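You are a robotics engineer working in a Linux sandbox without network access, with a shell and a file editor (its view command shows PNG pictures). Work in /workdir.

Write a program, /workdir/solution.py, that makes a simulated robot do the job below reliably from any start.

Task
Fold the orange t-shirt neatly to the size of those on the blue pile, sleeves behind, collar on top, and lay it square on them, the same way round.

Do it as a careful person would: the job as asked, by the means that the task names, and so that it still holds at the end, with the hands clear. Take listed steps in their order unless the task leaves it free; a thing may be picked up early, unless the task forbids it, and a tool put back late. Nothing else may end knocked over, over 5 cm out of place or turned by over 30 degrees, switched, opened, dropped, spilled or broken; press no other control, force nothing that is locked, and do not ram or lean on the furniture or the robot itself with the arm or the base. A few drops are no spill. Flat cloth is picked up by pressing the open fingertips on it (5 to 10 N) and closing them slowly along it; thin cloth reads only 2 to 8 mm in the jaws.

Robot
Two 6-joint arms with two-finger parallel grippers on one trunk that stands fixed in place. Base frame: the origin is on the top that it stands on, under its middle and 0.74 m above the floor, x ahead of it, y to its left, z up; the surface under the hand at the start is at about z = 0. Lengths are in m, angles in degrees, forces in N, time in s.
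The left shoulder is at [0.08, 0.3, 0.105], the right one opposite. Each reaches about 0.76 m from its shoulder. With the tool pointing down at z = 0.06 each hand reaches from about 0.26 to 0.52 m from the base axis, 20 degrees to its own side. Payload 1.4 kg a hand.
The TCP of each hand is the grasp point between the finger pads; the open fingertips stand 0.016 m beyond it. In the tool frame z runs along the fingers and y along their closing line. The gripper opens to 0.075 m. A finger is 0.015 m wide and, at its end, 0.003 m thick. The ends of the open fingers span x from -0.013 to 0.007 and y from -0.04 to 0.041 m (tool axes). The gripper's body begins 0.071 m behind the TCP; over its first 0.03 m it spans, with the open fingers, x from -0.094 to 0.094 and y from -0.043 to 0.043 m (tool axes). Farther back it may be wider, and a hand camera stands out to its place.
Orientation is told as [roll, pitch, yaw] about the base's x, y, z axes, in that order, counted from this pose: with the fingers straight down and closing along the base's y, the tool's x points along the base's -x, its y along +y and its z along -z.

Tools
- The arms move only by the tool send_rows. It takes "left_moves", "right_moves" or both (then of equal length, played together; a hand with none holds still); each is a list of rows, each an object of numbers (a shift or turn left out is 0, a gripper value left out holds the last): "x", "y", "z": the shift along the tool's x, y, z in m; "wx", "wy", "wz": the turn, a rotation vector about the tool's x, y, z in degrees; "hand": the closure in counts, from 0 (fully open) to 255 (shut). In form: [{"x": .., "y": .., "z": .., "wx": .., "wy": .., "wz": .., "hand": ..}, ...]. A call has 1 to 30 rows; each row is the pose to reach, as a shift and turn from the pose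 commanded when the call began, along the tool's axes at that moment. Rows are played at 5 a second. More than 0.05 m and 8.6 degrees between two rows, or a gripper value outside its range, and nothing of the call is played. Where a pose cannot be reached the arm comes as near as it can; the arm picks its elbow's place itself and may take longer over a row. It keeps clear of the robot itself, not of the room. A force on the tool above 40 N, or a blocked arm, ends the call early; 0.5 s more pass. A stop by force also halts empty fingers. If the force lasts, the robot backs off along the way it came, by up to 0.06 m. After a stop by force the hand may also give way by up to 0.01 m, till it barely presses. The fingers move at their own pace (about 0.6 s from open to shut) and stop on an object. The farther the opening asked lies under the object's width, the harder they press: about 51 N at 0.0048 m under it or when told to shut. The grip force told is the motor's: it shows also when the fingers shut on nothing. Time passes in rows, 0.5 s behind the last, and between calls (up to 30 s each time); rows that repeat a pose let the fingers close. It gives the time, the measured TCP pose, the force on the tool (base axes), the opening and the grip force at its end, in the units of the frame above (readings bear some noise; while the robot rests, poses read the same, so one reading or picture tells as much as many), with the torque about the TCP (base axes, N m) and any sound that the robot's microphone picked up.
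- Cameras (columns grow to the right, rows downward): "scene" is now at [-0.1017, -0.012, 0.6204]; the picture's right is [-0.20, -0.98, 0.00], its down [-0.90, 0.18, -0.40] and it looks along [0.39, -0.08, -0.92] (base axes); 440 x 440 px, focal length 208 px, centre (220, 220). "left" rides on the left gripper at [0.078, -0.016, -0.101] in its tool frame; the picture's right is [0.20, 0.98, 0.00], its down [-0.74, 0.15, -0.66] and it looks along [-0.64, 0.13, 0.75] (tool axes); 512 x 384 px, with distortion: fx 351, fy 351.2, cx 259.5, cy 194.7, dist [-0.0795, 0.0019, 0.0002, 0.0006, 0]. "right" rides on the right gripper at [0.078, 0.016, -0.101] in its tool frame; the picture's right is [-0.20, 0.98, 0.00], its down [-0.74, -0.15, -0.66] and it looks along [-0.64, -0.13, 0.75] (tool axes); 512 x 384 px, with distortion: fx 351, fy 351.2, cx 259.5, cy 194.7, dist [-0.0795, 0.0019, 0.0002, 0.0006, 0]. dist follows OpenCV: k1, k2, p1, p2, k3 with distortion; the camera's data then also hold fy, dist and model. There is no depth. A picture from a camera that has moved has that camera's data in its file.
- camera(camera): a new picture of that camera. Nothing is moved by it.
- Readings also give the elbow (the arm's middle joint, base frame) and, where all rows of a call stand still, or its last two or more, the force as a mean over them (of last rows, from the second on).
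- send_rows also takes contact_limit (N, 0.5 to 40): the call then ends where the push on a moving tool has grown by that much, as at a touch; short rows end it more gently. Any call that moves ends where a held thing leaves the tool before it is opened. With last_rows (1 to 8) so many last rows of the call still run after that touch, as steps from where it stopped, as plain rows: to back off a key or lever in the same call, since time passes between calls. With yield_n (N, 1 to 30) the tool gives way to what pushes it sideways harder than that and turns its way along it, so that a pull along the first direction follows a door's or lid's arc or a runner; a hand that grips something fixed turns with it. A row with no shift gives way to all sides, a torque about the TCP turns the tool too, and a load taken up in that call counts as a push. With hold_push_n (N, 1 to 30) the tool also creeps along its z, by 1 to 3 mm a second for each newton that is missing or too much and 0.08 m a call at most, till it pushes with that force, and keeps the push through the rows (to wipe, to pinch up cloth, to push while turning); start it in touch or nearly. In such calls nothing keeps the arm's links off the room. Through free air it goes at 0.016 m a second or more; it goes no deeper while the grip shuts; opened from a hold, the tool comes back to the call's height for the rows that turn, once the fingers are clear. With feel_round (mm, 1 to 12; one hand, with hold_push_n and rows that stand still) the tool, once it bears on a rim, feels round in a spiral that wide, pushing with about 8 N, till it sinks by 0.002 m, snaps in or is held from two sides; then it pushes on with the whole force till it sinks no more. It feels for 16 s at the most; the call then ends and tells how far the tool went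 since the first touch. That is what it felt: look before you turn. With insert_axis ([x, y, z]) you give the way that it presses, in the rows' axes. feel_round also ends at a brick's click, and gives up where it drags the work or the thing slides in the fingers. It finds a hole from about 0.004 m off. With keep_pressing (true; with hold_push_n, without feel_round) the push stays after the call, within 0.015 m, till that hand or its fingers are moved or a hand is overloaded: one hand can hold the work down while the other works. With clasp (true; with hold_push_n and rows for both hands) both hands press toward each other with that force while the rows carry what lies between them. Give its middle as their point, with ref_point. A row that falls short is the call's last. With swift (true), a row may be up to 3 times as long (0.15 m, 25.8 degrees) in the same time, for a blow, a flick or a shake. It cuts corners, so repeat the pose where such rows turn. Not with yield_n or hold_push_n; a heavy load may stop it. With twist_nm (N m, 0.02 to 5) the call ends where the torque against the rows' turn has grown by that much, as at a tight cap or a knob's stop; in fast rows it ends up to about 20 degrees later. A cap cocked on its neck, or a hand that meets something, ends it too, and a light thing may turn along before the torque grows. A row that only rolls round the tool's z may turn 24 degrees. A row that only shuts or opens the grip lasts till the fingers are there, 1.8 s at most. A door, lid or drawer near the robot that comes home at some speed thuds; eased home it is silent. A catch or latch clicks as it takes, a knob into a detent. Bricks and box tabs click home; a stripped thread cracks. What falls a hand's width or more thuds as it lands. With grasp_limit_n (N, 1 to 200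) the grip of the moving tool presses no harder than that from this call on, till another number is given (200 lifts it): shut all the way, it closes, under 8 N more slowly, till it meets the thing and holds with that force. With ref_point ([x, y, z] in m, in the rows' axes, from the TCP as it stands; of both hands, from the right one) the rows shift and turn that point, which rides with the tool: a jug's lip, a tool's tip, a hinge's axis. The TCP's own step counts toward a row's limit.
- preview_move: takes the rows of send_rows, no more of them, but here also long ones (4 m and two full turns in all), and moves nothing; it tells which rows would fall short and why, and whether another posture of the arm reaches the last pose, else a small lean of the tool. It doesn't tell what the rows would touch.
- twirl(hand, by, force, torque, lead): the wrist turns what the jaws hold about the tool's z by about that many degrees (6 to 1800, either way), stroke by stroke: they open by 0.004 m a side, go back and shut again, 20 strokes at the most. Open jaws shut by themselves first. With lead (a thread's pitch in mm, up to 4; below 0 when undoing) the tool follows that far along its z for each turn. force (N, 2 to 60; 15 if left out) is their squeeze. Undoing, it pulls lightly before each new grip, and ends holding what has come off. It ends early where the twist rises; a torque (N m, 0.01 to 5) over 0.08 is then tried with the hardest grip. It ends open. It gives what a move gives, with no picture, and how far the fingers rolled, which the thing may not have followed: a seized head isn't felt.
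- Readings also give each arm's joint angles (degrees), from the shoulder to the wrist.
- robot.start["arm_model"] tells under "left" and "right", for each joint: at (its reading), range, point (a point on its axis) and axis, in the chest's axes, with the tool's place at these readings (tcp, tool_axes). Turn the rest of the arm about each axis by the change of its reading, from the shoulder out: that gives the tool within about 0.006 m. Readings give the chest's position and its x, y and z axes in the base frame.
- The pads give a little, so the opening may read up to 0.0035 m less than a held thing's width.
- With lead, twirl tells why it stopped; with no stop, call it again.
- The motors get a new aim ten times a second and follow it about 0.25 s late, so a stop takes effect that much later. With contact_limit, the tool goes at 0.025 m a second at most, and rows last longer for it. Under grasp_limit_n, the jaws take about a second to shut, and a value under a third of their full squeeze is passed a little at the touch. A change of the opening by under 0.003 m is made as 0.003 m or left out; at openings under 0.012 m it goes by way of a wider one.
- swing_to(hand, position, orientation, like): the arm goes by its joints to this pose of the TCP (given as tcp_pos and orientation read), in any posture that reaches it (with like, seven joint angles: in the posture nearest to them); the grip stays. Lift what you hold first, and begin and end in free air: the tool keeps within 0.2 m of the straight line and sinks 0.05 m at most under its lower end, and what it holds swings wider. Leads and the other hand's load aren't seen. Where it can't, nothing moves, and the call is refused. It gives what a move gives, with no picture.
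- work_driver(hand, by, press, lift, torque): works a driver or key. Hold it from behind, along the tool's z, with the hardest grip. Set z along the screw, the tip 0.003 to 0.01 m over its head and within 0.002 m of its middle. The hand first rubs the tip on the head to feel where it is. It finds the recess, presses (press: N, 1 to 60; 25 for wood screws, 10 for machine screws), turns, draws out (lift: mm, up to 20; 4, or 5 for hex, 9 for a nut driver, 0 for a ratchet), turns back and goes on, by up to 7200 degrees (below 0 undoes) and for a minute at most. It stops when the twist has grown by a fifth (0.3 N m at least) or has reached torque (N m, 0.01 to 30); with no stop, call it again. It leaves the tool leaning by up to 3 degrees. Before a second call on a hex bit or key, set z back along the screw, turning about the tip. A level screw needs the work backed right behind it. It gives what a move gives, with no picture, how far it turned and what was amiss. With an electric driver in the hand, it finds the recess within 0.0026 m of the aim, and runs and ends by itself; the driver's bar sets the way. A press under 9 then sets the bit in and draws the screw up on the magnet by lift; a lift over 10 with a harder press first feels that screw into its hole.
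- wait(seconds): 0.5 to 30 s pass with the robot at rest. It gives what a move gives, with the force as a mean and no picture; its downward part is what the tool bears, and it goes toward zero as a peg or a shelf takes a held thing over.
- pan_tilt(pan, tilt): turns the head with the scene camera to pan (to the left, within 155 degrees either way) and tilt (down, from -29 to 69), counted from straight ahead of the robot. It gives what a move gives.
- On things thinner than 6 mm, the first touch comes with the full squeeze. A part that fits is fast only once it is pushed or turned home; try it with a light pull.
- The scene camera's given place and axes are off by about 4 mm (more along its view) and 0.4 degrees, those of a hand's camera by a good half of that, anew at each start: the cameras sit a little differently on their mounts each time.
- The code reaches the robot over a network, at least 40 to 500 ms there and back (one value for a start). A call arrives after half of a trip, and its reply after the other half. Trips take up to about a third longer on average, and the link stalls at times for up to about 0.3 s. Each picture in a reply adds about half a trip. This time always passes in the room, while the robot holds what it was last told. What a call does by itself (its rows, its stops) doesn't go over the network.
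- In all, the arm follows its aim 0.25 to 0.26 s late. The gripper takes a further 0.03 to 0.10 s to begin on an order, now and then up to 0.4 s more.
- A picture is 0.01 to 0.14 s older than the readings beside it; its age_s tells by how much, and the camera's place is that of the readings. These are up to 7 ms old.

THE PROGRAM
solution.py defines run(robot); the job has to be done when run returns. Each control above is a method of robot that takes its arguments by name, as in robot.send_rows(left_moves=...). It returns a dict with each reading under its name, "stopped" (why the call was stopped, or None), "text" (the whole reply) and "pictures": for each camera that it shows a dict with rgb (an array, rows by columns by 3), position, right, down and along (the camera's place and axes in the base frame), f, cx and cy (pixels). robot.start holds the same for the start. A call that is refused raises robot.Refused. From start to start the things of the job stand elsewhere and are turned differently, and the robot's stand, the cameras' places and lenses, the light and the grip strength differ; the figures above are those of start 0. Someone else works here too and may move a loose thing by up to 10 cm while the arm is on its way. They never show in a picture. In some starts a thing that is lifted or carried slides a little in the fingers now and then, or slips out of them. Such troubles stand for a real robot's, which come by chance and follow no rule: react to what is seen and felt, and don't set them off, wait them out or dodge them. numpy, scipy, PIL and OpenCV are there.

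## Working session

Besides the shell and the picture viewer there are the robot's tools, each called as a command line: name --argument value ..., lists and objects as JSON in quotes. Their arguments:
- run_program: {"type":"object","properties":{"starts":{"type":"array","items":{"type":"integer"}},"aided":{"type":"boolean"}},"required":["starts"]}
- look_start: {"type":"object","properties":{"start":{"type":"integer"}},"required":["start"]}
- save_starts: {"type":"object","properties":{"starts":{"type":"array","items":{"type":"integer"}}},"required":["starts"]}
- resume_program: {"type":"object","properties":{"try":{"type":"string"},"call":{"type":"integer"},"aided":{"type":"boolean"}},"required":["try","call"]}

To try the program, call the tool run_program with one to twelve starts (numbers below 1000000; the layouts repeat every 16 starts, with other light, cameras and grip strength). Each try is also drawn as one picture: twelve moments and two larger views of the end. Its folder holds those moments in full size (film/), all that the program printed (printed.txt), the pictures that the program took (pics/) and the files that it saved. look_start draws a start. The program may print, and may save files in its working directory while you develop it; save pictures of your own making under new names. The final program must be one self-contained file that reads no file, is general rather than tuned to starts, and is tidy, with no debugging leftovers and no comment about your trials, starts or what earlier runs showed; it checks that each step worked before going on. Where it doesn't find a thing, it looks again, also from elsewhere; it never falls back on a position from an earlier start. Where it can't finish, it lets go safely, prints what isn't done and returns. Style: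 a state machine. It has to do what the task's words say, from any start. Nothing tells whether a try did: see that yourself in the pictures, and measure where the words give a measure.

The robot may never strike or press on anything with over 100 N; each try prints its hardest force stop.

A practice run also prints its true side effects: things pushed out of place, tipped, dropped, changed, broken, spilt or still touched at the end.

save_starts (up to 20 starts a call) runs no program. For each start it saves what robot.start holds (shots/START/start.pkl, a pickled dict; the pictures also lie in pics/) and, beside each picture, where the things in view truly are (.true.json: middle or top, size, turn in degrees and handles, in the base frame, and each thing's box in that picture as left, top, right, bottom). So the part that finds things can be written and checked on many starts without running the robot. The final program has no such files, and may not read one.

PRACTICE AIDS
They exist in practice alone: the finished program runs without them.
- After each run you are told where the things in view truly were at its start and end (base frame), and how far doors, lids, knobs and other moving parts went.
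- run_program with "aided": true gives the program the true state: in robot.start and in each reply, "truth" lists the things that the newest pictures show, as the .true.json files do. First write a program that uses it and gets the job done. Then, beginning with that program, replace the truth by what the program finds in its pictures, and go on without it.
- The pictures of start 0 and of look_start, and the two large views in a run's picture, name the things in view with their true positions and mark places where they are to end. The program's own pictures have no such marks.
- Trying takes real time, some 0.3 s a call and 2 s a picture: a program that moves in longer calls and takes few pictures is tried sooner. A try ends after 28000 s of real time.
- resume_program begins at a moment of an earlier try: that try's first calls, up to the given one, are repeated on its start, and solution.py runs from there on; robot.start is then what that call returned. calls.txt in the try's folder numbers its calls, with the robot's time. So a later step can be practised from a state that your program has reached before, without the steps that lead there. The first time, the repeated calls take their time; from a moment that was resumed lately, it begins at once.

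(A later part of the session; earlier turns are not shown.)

View /tmp/a.png

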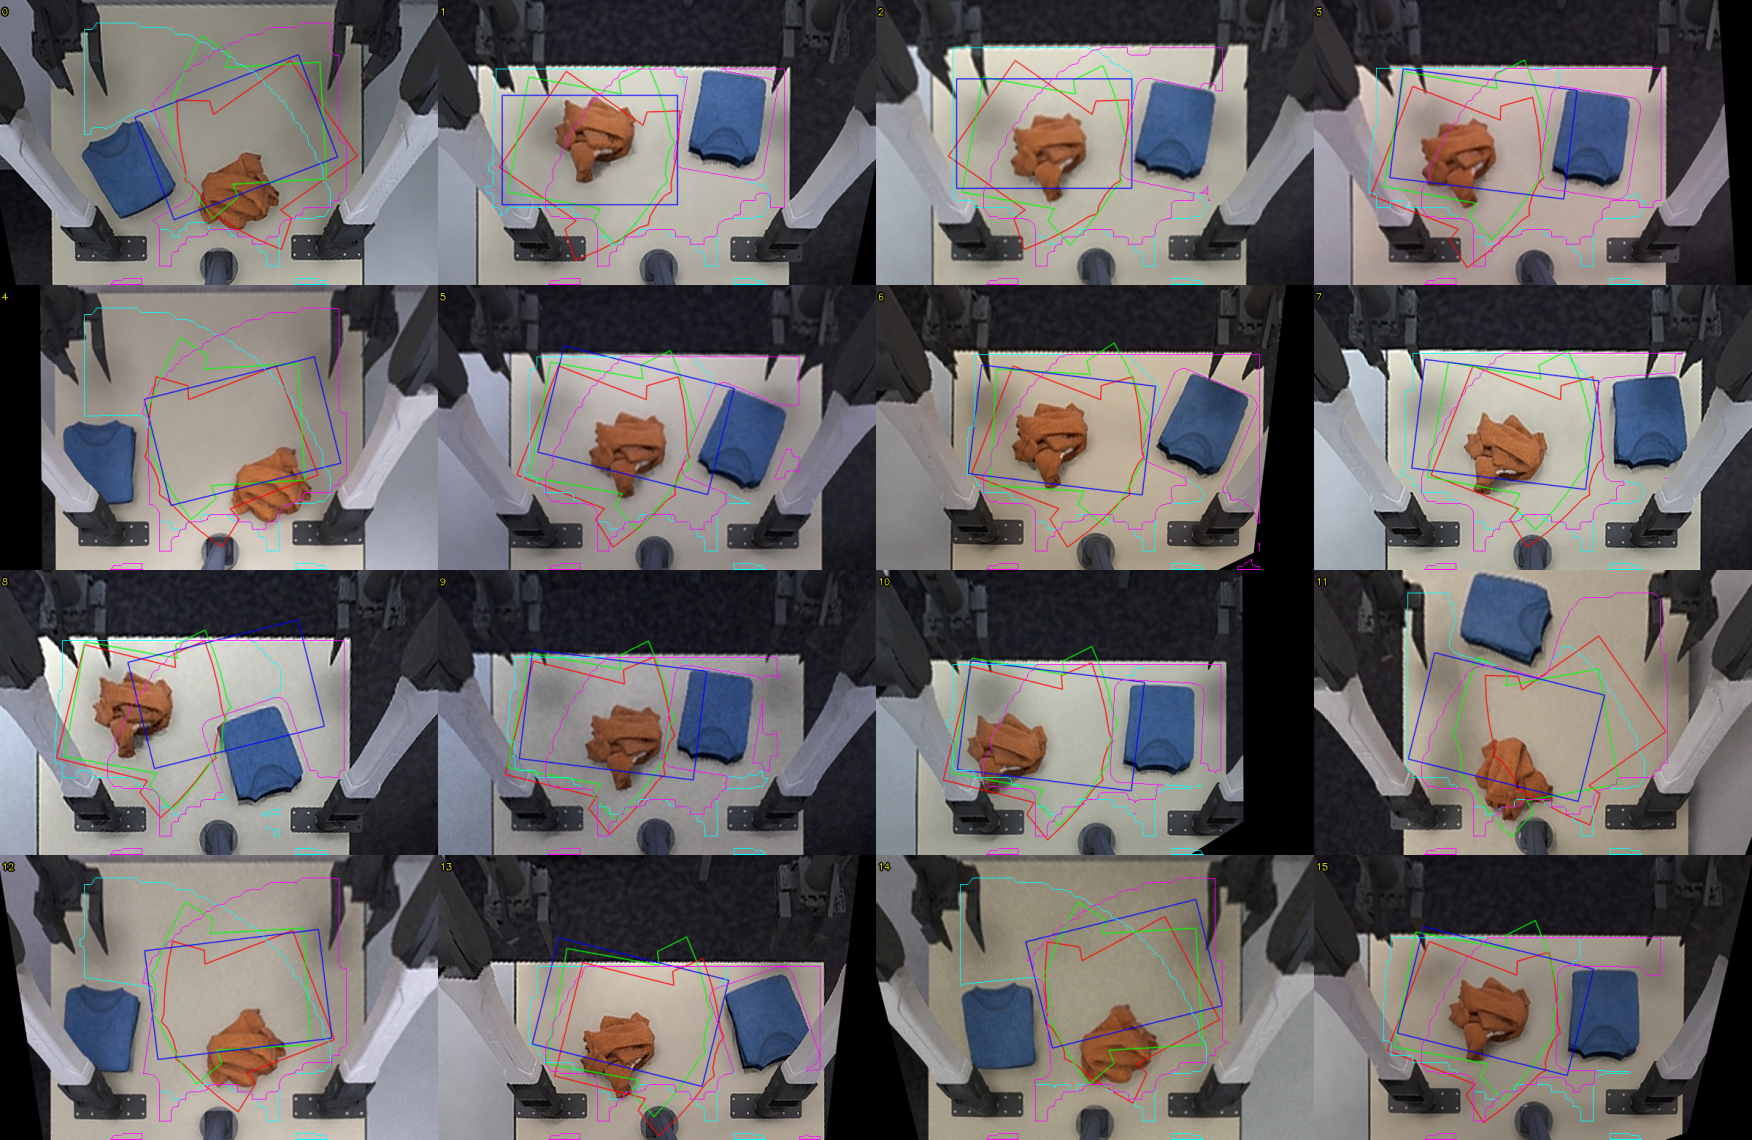

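```bash
cd /workdir; wc -l src/*.py; cat src/a_arm.py
```

```text
  333 src/a_arm.py
  106 src/b_see.py
  154 src/c_things.py
  184 src/d_moves.py
  139 src/e_plan.py
  916 total
import cv2
import numpy as np
from scipy import ndimage, optimize
from scipy.spatial.transform import Rotation

# ---------------------------------------------------------------- the arms

SIDES = ("left", "right")
SIGN = {"left": 1, "right": -1}
ARM_BASE = {"left": np.array([0.06, 0.3]), "right": np.array([0.06, -0.3])}
SHOULDER = np.array([0.02, 0.105])          # out from the first axis, and up
UPPER_ARM, FOREARM, FOREARM_BEND = 0.264, 0.2522, np.radians(13.76)
WRIST_LINK = 0.074
TIP_BEYOND_TCP = 0.016
WRIST_TO_TIP = np.array([0.044, 0.0, 0.166 + TIP_BEYOND_TCP])   # tool axes
JOINT_LOW = np.radians([-140, -60, 20, -85, -80, -114])
JOINT_HIGH = np.radians([140, 115, 168, 85, 80, 114])
TOOL_DOWN = np.diag([-1.0, 1.0, -1.0])
TOOL_AHEAD = np.array([[0.0, 0, 1], [0, 1, 0], [-1, 0, 0]])
FULL_OPENING = 0.075
ELBOW_SIDEWAYS = 0.365                      # the elbows stay over the robot's own top
HAND_BALLS = np.array([[0, 0, -0.03], [-0.045, 0, -0.1], [0.08, 0, -0.124], -WRIST_TO_TIP])
HAND_RADII = np.array([0.025, 0.075, 0.02, 0.055])
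GRIPPER_BALLS = np.array([[0, 0.035, -0.015], [0, -0.035, -0.015], [-0.078, 0.052, -0.073], [-0.078, -0.052, -0.073],
                          [-0.06, 0, -0.1], [-0.01, 0.055, -0.085], [-0.01, -0.055, -0.085], [0.087, -0.02, -0.122],
                          [-0.045, 0, -0.176]])          # of the left hand; the right one mirrors it
ARM_RADII = np.array([0.018, 0.018, 0.019, 0.019, 0.036, 0.018, 0.018, 0.016, 0.041,    # gripper
                      0.042, 0.049, 0.09, 0.08])                                        # wrist, upper arm
HULL_BALLS = np.array([[0, 0, -0.1], [-0.075, 0, -0.1], [0.08, 0, -0.124], -WRIST_TO_TIP])  # housing, camera, wrist
HULL_RADII = np.array([0.05, 0.025, 0.028, 0.048])
ARM_ROOM = 0.006                            # kept free between the arms
HEAD_POST = np.array([[-0.028, 0, 0], [-0.228, 0, 0.5]])
ROW_TURN = np.radians(8.1)
STATION_GAP = 0.05                          # the wrist is checked this often along a path
WRIST_OFFSETS = np.radians(np.stack(np.meshgrid(
    np.arange(-50, 121, 10), np.arange(-45, 46, 15), np.arange(-45, 46, 15)), -1).reshape(-1, 3))


class Trouble(Exception):
    """A step that cannot be carried out as planned."""


def unit(v):
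    v = np.asarray(v, float)
    return v / (np.linalg.norm(v, axis=-1, keepdims=True) + 1e-12)


def heading(v):
    return np.arctan2(v[..., 1], v[..., 0])


def direction(angle):
    return np.stack([np.cos(angle), np.sin(angle)], -1)


def left_of(v):
    return np.asarray(v)[..., ::-1] * [-1, 1]


def at(xy, z):
    return np.insert(np.asarray(xy, float), 2, z, axis=-1)


def turned(axis, angle):
    return Rotation.from_rotvec(unit(axis) * np.asarray(angle, float)[..., None]).as_matrix()


def resampled(values, given, wanted):
    return np.stack([np.interp(wanted, given, column) for column in values.T], -1)


def tool_frame(yaw, tilt):
    """Tool axes with the fingers leaning by tilt toward yaw and closing level, across yaw."""
    angles = np.stack(np.broadcast_arrays(-np.asarray(tilt, float), yaw), -1)
    return Rotation.from_euler("yz", angles).as_matrix() @ TOOL_DOWN


def solve_arm(side, tip, frame):
    """Closed-form inverse kinematics for any number of poses: joints, reachable, elbow, wrist."""
    wrist = tip - frame @ WRIST_TO_TIP
    out = wrist[..., :2] - ARM_BASE[side]
    swing = np.arctan2(out[..., 1], out[..., 0])
    ahead = np.stack([np.cos(swing), np.sin(swing), 0 * swing], -1)
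    across = np.stack([-np.sin(swing), np.cos(swing), 0 * swing], -1)
    fingers = frame[..., 2]
    splay = np.arcsin(np.clip((fingers * across).sum(-1), -1, 1))
    pitch = np.arctan2(fingers[..., 2], (fingers * ahead).sum(-1))
    r = np.linalg.norm(out, axis=-1) - WRIST_LINK * np.cos(pitch) - SHOULDER[0]
    z = wrist[..., 2] - WRIST_LINK * np.sin(pitch) - SHOULDER[1]
    cos_bend = (r * r + z * z - UPPER_ARM ** 2 - FOREARM ** 2) / (2 * UPPER_ARM * FOREARM)
    bend = np.arccos(np.clip(cos_bend, -1, 1))
    upper = np.arctan2(z, r) + np.arctan2(FOREARM * np.sin(bend), UPPER_ARM + FOREARM * np.cos(bend))
    fore = upper - bend - FOREARM_BEND
    below = ahead * np.sin(pitch)[..., None] - np.cos(pitch)[..., None] * [0, 0, 1]
    roll = np.arctan2(-(frame[..., 1] * below).sum(-1), (frame[..., 0] * below).sum(-1))
    joints = np.stack([swing, np.pi / 2 - upper, bend + FOREARM_BEND, fore - pitch, splay, roll], -1)
    elbow = at(ARM_BASE[side], SHOULDER[1]) + ahead * (SHOULDER[0] + UPPER_ARM * np.cos(upper))[..., None]
    elbow[..., 2] += UPPER_ARM * np.sin(upper)
    reachable = ((joints > JOINT_LOW) & (joints < JOINT_HIGH)).all(-1) & (np.abs(cos_bend) < 0.96)
    reachable &= np.abs(elbow[..., 1]) < ELBOW_SIDEWAYS
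    return joints, reachable, elbow, wrist


def distance_to_segment(points, a, b):
    along, offset = (b - a)[..., None, :], points - a[..., None, :]
    t = np.clip((offset * along).sum(-1) / (along * along).sum(-1), 0, 1)
    return np.linalg.norm(offset - t[..., None] * along, axis=-1)


def balls_on_hand(tip, frame, centres):
    return tip[..., None, :] + np.swapaxes(frame @ centres.T, -1, -2)


def arm_balls(side, tip, frame):
    joints, _, elbow, wrist = solve_arm(side, tip, frame)
    swing, pitch = joints[..., 0], np.pi / 2 - joints[..., 1:4].sum(-1)
    link = np.stack([np.cos(swing) * np.cos(pitch), np.sin(swing) * np.cos(pitch), np.sin(pitch)], -1)
    back = np.stack([-np.cos(swing) * np.sin(pitch), -np.sin(swing) * np.sin(pitch), np.cos(pitch)], -1)
    upper_arm = elbow + 0.6 * (at(ARM_BASE[side], SHOULDER[1]) - elbow)
    gripper = balls_on_hand(tip, frame, GRIPPER_BALLS * [1, SIGN[side], 1])
    return np.concatenate([gripper, np.stack([wrist + 0.065 * back, wrist - 0.072 * link, elbow, upper_arm], -2)], -2)


def room_between(balls, others):
    """The gap between two arms, each given by its balls."""
    gaps = np.linalg.norm(balls[..., :, None, :] - others[..., None, :, :], axis=-1)
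    return (gaps - ARM_RADII[:, None] - ARM_RADII).min((-1, -2))


def room_to_body(side, tip, frame, elbow):
    """How far the hand stays from its own arm and from the head's post."""
    balls, foot = balls_on_hand(tip, frame, HAND_BALLS), at(ARM_BASE[side], 0.0)
    shoulder = at(ARM_BASE[side], SHOULDER[1])
    gaps = np.minimum.reduce([distance_to_segment(balls, foot, shoulder) - 0.058,
                              distance_to_segment(balls, shoulder, elbow) - 0.045,
                              distance_to_segment(balls, *HEAD_POST) - 0.094])
    return (gaps - HAND_RADII).min(-1)


class Oblong:
    """A rectangle on the table; axis points along its length."""

    def __init__(self, centre, axis, length, width):
        self.centre, self.axis, self.length, self.width = np.asarray(centre, float), unit(axis), length, width

    def point(self, along, across):
        return self.centre + along * self.axis + across * left_of(self.axis)

    def distance(self, xy):
        """Distance from its border, negative inside."""
        beyond = np.abs((xy - self.centre) @ np.c_[self.axis, left_of(self.axis)]) - [self.length / 2, self.width / 2]
        return np.linalg.norm(np.maximum(beyond, 0), axis=-1) + np.minimum(beyond.max(-1), 0)


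class Table:
    """What stands round the hands: the top with its edges, the room at the sides, and the pile."""

    def __init__(self):
        self.far, self.edge, self.room = 0.5, dict.fromkeys(SIDES, 0.4), dict.fromkeys(SIDES, 0.42)
        self.pile, self.pile_top = None, 0.042

    def usable(self, side, tip, frame):
        _, reachable, elbow, _ = solve_arm(side, tip, frame)
        hull = balls_on_hand(tip, frame, HULL_BALLS)
        gaps = [hull[..., 2], self.room["left"] - hull[..., 1], self.room["right"] + hull[..., 1]]
        if self.pile is not None:
            gaps.append(np.hypot(np.maximum(self.pile.distance(hull[..., :2]), 0),
                                 np.maximum(hull[..., 2] - self.pile_top, 0)))
        clear = (np.min(gaps, 0) - HULL_RADII).min(-1) > 0.006
        return reachable & clear & (room_to_body(side, tip, frame, elbow) > 0.02)


def wrist_angles(side, tip, frame):
    """Pitch in the arm's plane, splay out of it and roll, the last two kept within their ranges."""
    joints = solve_arm(side, tip, frame)[0]
    pitch = np.pi / 2 - joints[1] - joints[2] - joints[3]
    return np.r_[pitch, np.clip(joints[4:], JOINT_LOW[4:] + 1e-3, JOINT_HIGH[4:] - 1e-3)]


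def wrist_frame(side, tip, angles):
    local = Rotation.from_euler("YZX", angles.reshape(-1, 3) * [-1, 1, 1]).as_matrix() @ TOOL_AHEAD
    local = local.reshape(*angles.shape, 3)
    out = tip[..., :2] - ARM_BASE[side]
    aside = np.clip((local @ WRIST_TO_TIP)[..., 1] / np.linalg.norm(out, axis=-1), -1, 1)
    swing = np.arctan2(out[..., 1], out[..., 0]) - np.arcsin(aside)
    return Rotation.from_euler("z", swing.reshape(-1, 1)).as_matrix().reshape(local.shape) @ local


def eased_wrist(table, side, tips, wanted, others):
    """Wrist angles along a path that keep it in reach and clear, as near to the wanted ones as may be."""
    angles = wanted[1:, None] + WRIST_OFFSETS
    spots = np.broadcast_to(tips[1:, None], angles.shape)
    frames = wrist_frame(side, spots, angles)
    usable = table.usable(side, spots, frames)
    offsets, totals, trail = np.zeros((1, 3)), np.zeros(1), []
    for k, good in enumerate(usable):
        if not good.any():
            raise Trouble(f"the {side} hand cannot reach {tips[k + 1].round(3)}")
        options = WRIST_OFFSETS[good]
        cost = (options ** 2).sum(-1) * (10 if tips[k + 1, 2] < 0.03 else 1)
        if others is not None:
            room = room_between(arm_balls(side, spots[k, good], frames[k, good]), others[k + 1])
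            cost = cost + 400 * np.maximum(0, ARM_ROOM + 0.012 - room)
        best = cost.argsort()[:150]
        steps = totals[:, None] + 4 * ((offsets[:, None] - options[best]) ** 2).sum(-1)
        offsets, totals = options[best], steps.min(0) + cost[best]
        trail.append((offsets, steps.argmin(0)))
    eased, choice = wanted.copy(), totals.argmin()
    for k in range(len(trail), 0, -1):
        eased[k] += trail[k - 1][0][choice]
        choice = trail[k - 1][1][choice]
    return eased


def other(side):
    return SIDES[1 - SIDES.index(side)]


class Hands:
    """Moves the fingertips along paths in the base frame and keeps track of the commanded poses."""

    def __init__(self, robot, table):
        self.robot, self.table = robot, table
        self.reading = robot.start
        self.aim = {side: self.measured(side) for side in SIDES}
        self.opening = dict.fromkeys(SIDES, FULL_OPENING)
        self.adrift = True                  # the aims are taken from readings, so some millimetres off

    def measured(self, side):
        frame = Rotation.from_euler("xyz", self.reading[side + "_orientation"], degrees=True).as_matrix() @ TOOL_DOWN
        return np.array(self.reading[side + "_tcp_pos"]) + TIP_BEYOND_TCP * frame[:, 2], frame

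    def tip(self, side):
        return self.aim[side][0].copy()

    def lag(self, side):
        return self.aim[side][0] - self.measured(side)[0]

    def width(self, side):
        return self.reading[side + "_gripper_width"]

    def holds(self, side):
        return self.opening[side] == 0 and self.width(side) > 0.0004

    def picture(self, camera):
        return self.robot.camera(camera=camera)["pictures"][camera]

    def swing(self, side, tip, frame):
        angles = Rotation.from_matrix(frame @ TOOL_DOWN).as_euler("xyz", degrees=True)
        tcp = tip - TIP_BEYOND_TCP * frame[:, 2]
        self.reading = self.robot.swing_to(hand=side, position=tcp.tolist(), orientation=angles.tolist())
        self.aim[side] = (tip, frame)

    def plan(self, paths, step=0.045, swift=False):
        """Rows for paths: per hand, equally many waypoints (tip, frame or None, opening or None)."""
        states = {side: self._states(side, path) for side, path in paths.items()}
        lengths = np.max([np.linalg.norm(np.diff(state[:, :3], axis=0), axis=1) for state in states.values()], 0)
        corners = np.r_[0, np.cumsum(np.ceil(lengths / STATION_GAP + 1e-6))].astype(int)
        states = {side: resampled(state, corners, np.arange(corners[-1] + 1)) for side, state in states.items()}
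        self._ease(states)
        fine = np.linspace(0, corners[-1], 8 * corners[-1] + 1)
        sizes = np.max([self._row_sizes(side, resampled(state, np.arange(len(state)), fine), step, swift)
                        for side, state in states.items()], 0)
        progress = np.r_[0, np.cumsum(sizes + 1e-6)]
        marks = [np.linspace(a, b, int(b - a + 0.999) + 1 + (b - a < 1e-3))[1:]
                 for a, b in zip(progress[8 * corners[:-1]], progress[8 * corners[1:]])]
        times = np.interp(np.concatenate(marks), progress, fine)
        states = {side: resampled(state, np.arange(len(state)), times) for side, state in states.items()}
        if self._room(states).min() < min(ARM_ROOM, self._room({}).min() - 0.002):
            raise Trouble("the arms would come too near each other")
        return {side: list(zip(*self._poses(side, state), state[:, 6])) for side, state in states.items()}

    def _states(self, side, path):
        """Tip, wrist angles and opening: as they are now, then at each waypoint."""
        (tip, frame), opening = self.aim[side], self.opening[side]
        states = [np.r_[tip, wrist_angles(side, tip, frame), opening]]
        for tip, new_frame, new_opening in path:
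            frame = frame if new_frame is None else new_frame
            opening = opening if new_opening is None else new_opening
            states.append(np.r_[tip, wrist_angles(side, np.asarray(tip, float), frame), opening])
        return np.array(states)

    @staticmethod
    def _poses(side, state):
        return state[:, :3], wrist_frame(side, state[:, :3], state[:, 3:6])

    def _balls(self, side, states):
        return arm_balls(side, *(self._poses(side, states[side]) if side in states else self.aim[side]))

    def _room(self, states):
        return room_between(*(self._balls(side, states) for side in SIDES))

    def _ease(self, states):
        """Turns the wrists away from what was asked where the reach or the other arm needs it."""
        wanted = {side: state[:, 3:6].copy() for side, state in states.items()}
        for side, state in states.items():
            if not self.table.usable(side, *self._poses(side, state[1:])).all():
                state[:, 3:6] = eased_wrist(self.table, side, state[:, :3], wanted[side], None)
        for side in 2 * list(states):
            if self._room(states)[1:].min() > ARM_ROOM + 0.004:
                return
            others = np.broadcast_to(self._balls(other(side), states), (len(states[side]), len(ARM_RADII), 3))
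            states[side][:, 3:6] = eased_wrist(self.table, side, states[side][:, :3], wanted[side], others)

    def _row_sizes(self, side, state, step, swift):
        tips, frames = self._poses(side, state)
        shifts = np.linalg.norm(np.diff(tips - TIP_BEYOND_TCP * frames[:, :, 2], axis=0), axis=1)
        turns = Rotation.from_matrix(np.swapaxes(frames[:-1], 1, 2) @ frames[1:]).magnitude()
        return np.maximum(shifts / step, turns / (3 * ROW_TURN if swift else ROW_TURN))

    def follow(self, paths, step=0.045, swift=False):
        self.play(self.plan(paths, step, swift), swift)

    def play(self, rows, swift=False):
        for first in range(0, len(next(iter(rows.values()))), 30):
            call = {"swift": True} if swift else {}
            for side, part in rows.items():
                part = part[first:first + 30]
                call[side + "_moves"] = [self._row(side, *pose) for pose in part]
                self.aim[side], self.opening[side] = part[-1][:2], part[-1][2]
            self.reading = self.robot.send_rows(**call)
            astray = max(np.linalg.norm(self.lag(side)) for side in rows) > 0.05
            if self.reading["stopped"] or astray:
                self.adrift = True
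                self.aim.update({side: self.measured(side) for side in rows})
                raise Trouble(f"a move ended early: {self.reading['stopped'] or 'it fell short'}")

    def _row(self, side, tip, frame, opening):
        tip0, frame0 = self.aim[side]
        shift = frame0.T @ (tip - tip0 - TIP_BEYOND_TCP * (frame - frame0)[:, 2])
        turn = Rotation.from_matrix(frame0.T @ frame).as_rotvec(degrees=True)
        values = [*shift, *turn, np.clip(255 * (1 - opening / FULL_OPENING), 0, 255)]
        return dict(zip(("x", "y", "z", "wx", "wy", "wz", "hand"), map(float, values)))
```

```bash
cd /workdir; cat src/b_see.py src/c_things.py
```

```text
# ---------------------------------------------------------------- seeing

CELL = 0.002                                # the top view's grid
MAP_X, MAP_Y = 0.8, 0.6                     # its far and left borders
MAP_SHAPE = (420, 600)
FINGER_HULL = np.array([[x, y, z] for z, xs, ys in ((0.0, (-0.004, 0.004), (-0.001, 0.004)),
                                                    (-0.075, (-0.02, 0.02), (-0.001, 0.026)))
                        for x in xs for y in ys])


def to_cell(xy):
    """Column and row of the top view."""
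    xy = np.asarray(xy, float)
    return np.stack([MAP_Y - xy[..., 1], MAP_X - xy[..., 0]], -1) / CELL


def from_cell(cell):
    cell = np.asarray(cell, float)
    return np.stack([MAP_X - cell[..., 1] * CELL, MAP_Y - cell[..., 0] * CELL], -1)


MAP_XY = from_cell(np.stack(np.meshgrid(np.arange(MAP_SHAPE[1]), np.arange(MAP_SHAPE[0])), -1))


def project(picture, points):
    ray = points - picture["position"]
    depth = np.maximum(ray @ picture["along"], 1e-3)
    x, y = ray @ picture["right"] / depth, ray @ picture["down"] / depth
    if "dist" in picture:
        r2 = np.minimum(x * x + y * y, 2.0)
        bulge = 1 + picture["dist"][0] * r2 + picture["dist"][1] * r2 * r2
        x, y = x * bulge, y * bulge
    return np.stack([picture["cx"] + picture["f"] * x, picture["cy"] + picture.get("fy", picture["f"]) * y], -1)


def top_view(picture, height):
    """The picture as a map of the level plane at that height."""
    pixels = project(picture, np.dstack([MAP_XY, np.full(MAP_SHAPE, height)])) - 0.5
    return cv2.remap(np.ascontiguousarray(picture["rgb"]), pixels.astype(np.float32), None, cv2.INTER_CUBIC)


def disc(radius):
    return cv2.getStructuringElement(cv2.MORPH_ELLIPSE, (2 * radius + 1, 2 * radius + 1))


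def largest_patch(mask):
    count, labels, stats, _ = cv2.connectedComponentsWithStats(mask.astype(np.uint8))
    if count < 2:
        return np.zeros(mask.shape, bool)
    return labels == 1 + stats[1:, cv2.CC_STAT_AREA].argmax()


def is_orange(view):
    r, g, b = np.moveaxis(view.astype(np.float32), -1, 0)
    return (r - b > 0.42 * r) & (r - g > 0.27 * r) & (r > 35)


def is_blue(view):
    r, g, b = np.moveaxis(view.astype(np.float32), -1, 0)
    return (b - r > 0.4 * b) & (b > 50)


def orange_patch(view):
    closed = cv2.morphologyEx(is_orange(view).astype(np.uint8), cv2.MORPH_CLOSE, disc(2))
    return ndimage.binary_fill_holes(largest_patch(closed))


def blue_patch(view):
    opened = cv2.morphologyEx(is_blue(view).astype(np.uint8), cv2.MORPH_OPEN, disc(2))
    return ndimage.binary_fill_holes(largest_patch(opened))


def finger_pixels(picture, tip, frame, opening):
    """Where the hand's own fingers cover its picture."""
    covered = np.zeros(picture["rgb"].shape[:2], np.uint8)
    for sign in (-1, 1):
        corners = FINGER_HULL * [1, sign, 1] + [0, sign * opening / 2, 0]
        outline = cv2.convexHull(project(picture, tip + corners @ frame.T).astype(np.int32))
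        cv2.fillConvexPoly(covered, outline, 1)
    return cv2.dilate(covered, disc(5)) > 0


def seen_shift(picture, hidden, coloured, patch, height, spot):
    """How far from its place in the patch a hand's camera sees the outline round this spot, and how well it fits."""
    signs = np.where(coloured(picture["rgb"]), 1.0, -1.0) * ~hidden
    seen = top_view({**picture, "rgb": signs.astype(np.float32)}, height)
    seen *= np.exp(-((MAP_XY - spot) ** 2).sum(-1) / (2 * 0.04 ** 2))
    search, reach = 16, 45
    centre = tuple(np.round(to_cell(spot)).astype(float))
    window = cv2.getRectSubPix(seen, (2 * reach + 1,) * 2, centre)
    outline = cv2.getRectSubPix(np.where(patch, 1, -1).astype(np.float32), (2 * (reach + search) + 1,) * 2, centre)
    cells = np.stack(np.meshgrid(*[np.arange(-search, search + 1)] * 2), -1)
    score = cv2.matchTemplate(outline, window, cv2.TM_CCORR) - 0.35 * (cells ** 2).sum(-1)
    return CELL * cells.reshape(-1, 2)[score.argmax()][::-1], score.max() / (np.abs(window).sum() + 1e-6)


def sample(grid, xy):
    cell = np.round(to_cell(xy)).astype(int)
    return grid[cell[..., 1].clip(0, MAP_SHAPE[0] - 1), cell[..., 0].clip(0, MAP_SHAPE[1] - 1)]


def signed_distance(mask):
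    """Distance to the mask's border in m, positive inside."""
    inside = cv2.distanceTransform(mask.astype(np.uint8), cv2.DIST_L2, 5)
    outside = cv2.distanceTransform((~mask).astype(np.uint8), cv2.DIST_L2, 5)
    return (inside - outside + np.where(mask, -0.5, 0.5)) * CELL


# ---------------------------------------------------------------- the things on the table

# Half the outline of a t-shirt lying flat: u to the wearer's left, v from the neck's tips toward the hem.
HALF_SHIRT = np.array([[0.0, 0.012], [0.035, 0.009], [0.055, 0.0], [0.075, 0.015], [0.135, 0.041], [0.19, 0.07],
                       [0.25, 0.108], [0.196, 0.18], [0.16, 0.168], [0.16, 0.425]])
SHIRT_OUTLINE = np.vstack([HALF_SHIRT, HALF_SHIRT[:0:-1] * [-1, 1]])
SHIRT_LENGTH, SHIRT_MIDDLE = 0.425, np.array([0.0, 0.2])
CLOTH_TOP = 0.006


def points_along(polygon, gap):
    ring = np.vstack([polygon, polygon[:1]])
    way = np.r_[0, np.cumsum(np.linalg.norm(np.diff(ring, axis=0), axis=1))]
    return resampled(ring, way, np.arange(0, way[-1], gap))


def filled(polygon):
    return cv2.fillPoly(np.zeros(MAP_SHAPE, np.uint8), [np.round(8 * to_cell(polygon)).astype(np.int32)], 1, shift=3) > 0


def outline_of(patch):
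    contours = cv2.findContours(patch.astype(np.uint8), cv2.RETR_EXTERNAL, cv2.CHAIN_APPROX_NONE)[0]
    return from_cell(max(contours, key=len)[:, 0])


SHIRT_RIM = points_along(SHIRT_OUTLINE, 0.008)


def measure_table(table, picture):
    """Finds how far the robot's own top goes, and whether there is open floor beside it."""
    view = cv2.blur(top_view(picture, 0.0), (3, 3))
    bare = ~cv2.dilate((is_orange(view) | is_blue(view)).astype(np.uint8), disc(5)).astype(bool)
    x, y = MAP_XY[:, 0, 0], MAP_XY[0, :, 1]
    middle = np.abs(y) < 0.25
    colour = np.log(view + 1.0)
    colour -= np.median(colour[bare & middle & ((x > 0.12) & (x < 0.4))[:, None]], axis=0)
    bright = colour[..., 1] > -0.6
    alike = bright & (np.abs(colour[..., 0] - colour[..., 2]) < 0.075)
    ahead = (alike | ~bare)[:, middle].mean(1) > 0.3
    table.far = x[~ahead & (x > 0.3)].min(initial=0.7)
    rows = (x > 0.15) & (x < table.far)
    aside = (alike | ~bare)[rows].mean(0) > 0.4
    for side, sign in SIGN.items():
        table.edge[side] = np.abs(y[~aside & (sign * y > 0.25)]).min(initial=0.5)
        floor = bright[rows][:, np.abs(sign * y - table.edge[side] - 0.05) < 0.03].mean() < 0.3
        table.room[side] = table.edge[side] + (0.09 if floor else -0.01)


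def enclosing_oblong(points, toward):
    """The tightest rectangle round most of the points, its axis the nearest to toward."""
    axes = direction(heading(np.asarray(toward)) + np.radians(np.arange(-45, 45, 0.5)))
    spans = [np.percentile(points @ way.T, [1.5, 98.5], axis=0) for way in (axes, left_of(axes))]
    best = ndimage.gaussian_filter1d(np.ptp(spans[0], axis=0) * np.ptp(spans[1], axis=0), 3, mode="wrap").argmin()
    (along, across), axis = (span[:, best] for span in spans), axes[best]
    return Oblong(along.mean() * axis + across.mean() * left_of(axis), axis, np.ptp(along) / 0.97, np.ptp(across) / 0.97)


def find_pile(picture, top):
    """The blue pile, its axis pointing to the collar; None where it isn't seen."""
    view = top_view(picture, top)
    footprint = blue_patch(view) & blue_patch(top_view(picture, top / 3))
    if footprint.sum() * CELL ** 2 < 0.02:
        return None
    pile = enclosing_oblong(MAP_XY[footprint][::3], [1, 0])
    if pile.width > pile.length:
        pile = Oblong(pile.centre, left_of(pile.axis), pile.width, pile.length)
    shade = np.log(view[..., 2] + 1.0)
    seams = np.maximum(cv2.GaussianBlur(shade, (0, 0), 3) - cv2.GaussianBlur(shade, (0, 0), 1), 0) ** 2
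    along, across = np.moveaxis((MAP_XY - pile.centre) @ np.c_[pile.axis, left_of(pile.axis)], -1, 0)
    inner = (signed_distance(footprint) > 0.016) & (np.abs(across) < 0.055)
    marks = [seams[inner & (np.abs(sign * along - 0.27 * pile.length) < 0.025)].mean() for sign in (1, -1)]
    axis = pile.axis * np.sign(marks[0] - marks[1])
    pile = Oblong(pile.centre + 0.004 * axis, axis, pile.length + 0.028, pile.width + 0.017)    # with neck and rounding
    pile.marks = marks
    return pile


def corners_of(patch):
    """The patch's protruding corners: where each is, the way into the cloth, and how sharp it is (0 to 1)."""
    outline, weights = outline_of(patch), disc(18) / disc(18).sum()
    cover = cv2.filter2D(patch.astype(np.float32), -1, weights)
    centres = cv2.filter2D(MAP_XY * patch[..., None], -1, weights)
    share = ndimage.gaussian_filter1d(sample(cover, outline), 2, mode="wrap")
    tips = (share == ndimage.minimum_filter1d(share, 41, mode="wrap")) & (share < 0.47)
    return [(tip, unit(sample(centres, tip) / sample(cover, tip) - tip), np.clip((0.47 - part) / 0.2, 0, 1))
            for tip, part in zip(outline[tips], share[tips])]


class Shirt:
    """The flat shirt's outline laid over the cloth in a top view, so that as much of their borders agree as can."""

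    def __init__(self, view):
        self.patch = orange_patch(view)
        self.depth = signed_distance(self.patch)
        fits = [self._refined(*guess) for guess in self._guesses()]
        self.score, self.neck, self.down = max(fits, key=lambda fit: fit[0])
        self.across = left_of(self.down)
        u, v = np.moveaxis(self.own(MAP_XY), -1, 0)
        printed = self.patch & ~is_orange(view) & (self.depth > 0.012) & (np.abs(u) < 0.07) & (np.abs(v - 0.135) < 0.055)
        self.face_up = printed.sum() * CELL ** 2 > 0.0003
        if not self.face_up:
            self.across = -self.across
        self.astray = (self.patch & (signed_distance(filled(self.point(SHIRT_OUTLINE))) < -0.015)).sum() * CELL ** 2

    def point(self, uv):
        return self.neck + np.asarray(uv) @ [self.across, self.down]

    def own(self, xy):
        return (xy - self.neck) @ np.c_[self.across, self.down]

    def shows(self, uv, radius):
        """The share of the outline round this point that is seen as the cloth's border."""
        near = SHIRT_RIM[np.linalg.norm(SHIRT_RIM - uv, axis=1) < radius]
        return (np.abs(sample(self.depth, self.point(near))) < 0.011).mean()

    def _guesses(self):
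        coarse, half = 3 * CELL, 52
        cloth = cv2.resize(self.patch.astype(np.float32), None, fx=1 / 3, fy=1 / 3, interpolation=cv2.INTER_AREA)
        cloth = np.pad(cloth, half)
        offsets = -coarse * np.stack(np.meshgrid(*[np.arange(-half, half + 1)] * 2, indexing="ij"), -1)
        found = []
        for down in direction(np.radians(np.arange(0, 360, 4))):
            weights = shirt_weights(offsets @ np.c_[left_of(down), down] + SHIRT_MIDDLE)
            _, score, _, cell = cv2.minMaxLoc(cv2.matchTemplate(cloth, weights.astype(np.float32), cv2.TM_CCORR))
            found.append((score, from_cell(3 * np.array(cell) + 1) - SHIRT_MIDDLE[1] * down, heading(down)))
        scores = np.array([guess[0] for guess in found])
        peaks = np.flatnonzero(scores == ndimage.maximum_filter1d(scores, 7, mode="wrap"))
        return [found[k][1:] for k in peaks[np.argsort(-scores[peaks])[:3]]]

    def _refined(self, neck, angle):
        cloth = MAP_XY[::2, ::2][self.patch[::2, ::2]]

        def misfit(change):
            down = direction(angle + 5 * change[2])
            return -shirt_weights((cloth - neck - change[:2]) @ np.c_[left_of(down), down]).sum() * (2 * CELL) ** 2

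        best = optimize.minimize(misfit, np.zeros(3), method="Nelder-Mead", options={
            "initial_simplex": 0.005 * np.vstack([np.zeros(3), np.eye(3)]), "xatol": 3e-4, "fatol": 1e-3})
        return -best.fun, neck + best.x[:2], direction(angle + 5 * best.x[2])


def weights_by_depth(depth, blur=0.009):
    """Cloth counts just inside the outline and against outside it: summed up, the metres of border that agree."""
    return depth / blur ** 2 * np.exp(-0.5 * (depth / blur) ** 2) - 40 * np.clip(-depth / 0.02 - 0.5, 0, 1)


SHIRT_WEIGHTS = weights_by_depth(signed_distance(filled(SHIRT_OUTLINE + [0.4, -0.2])))


def shirt_weights(uv):
    cells = to_cell(uv + [0.4, -0.2])
    return ndimage.map_coordinates(SHIRT_WEIGHTS, [cells[..., 1], cells[..., 0]], order=1, mode="nearest")
```

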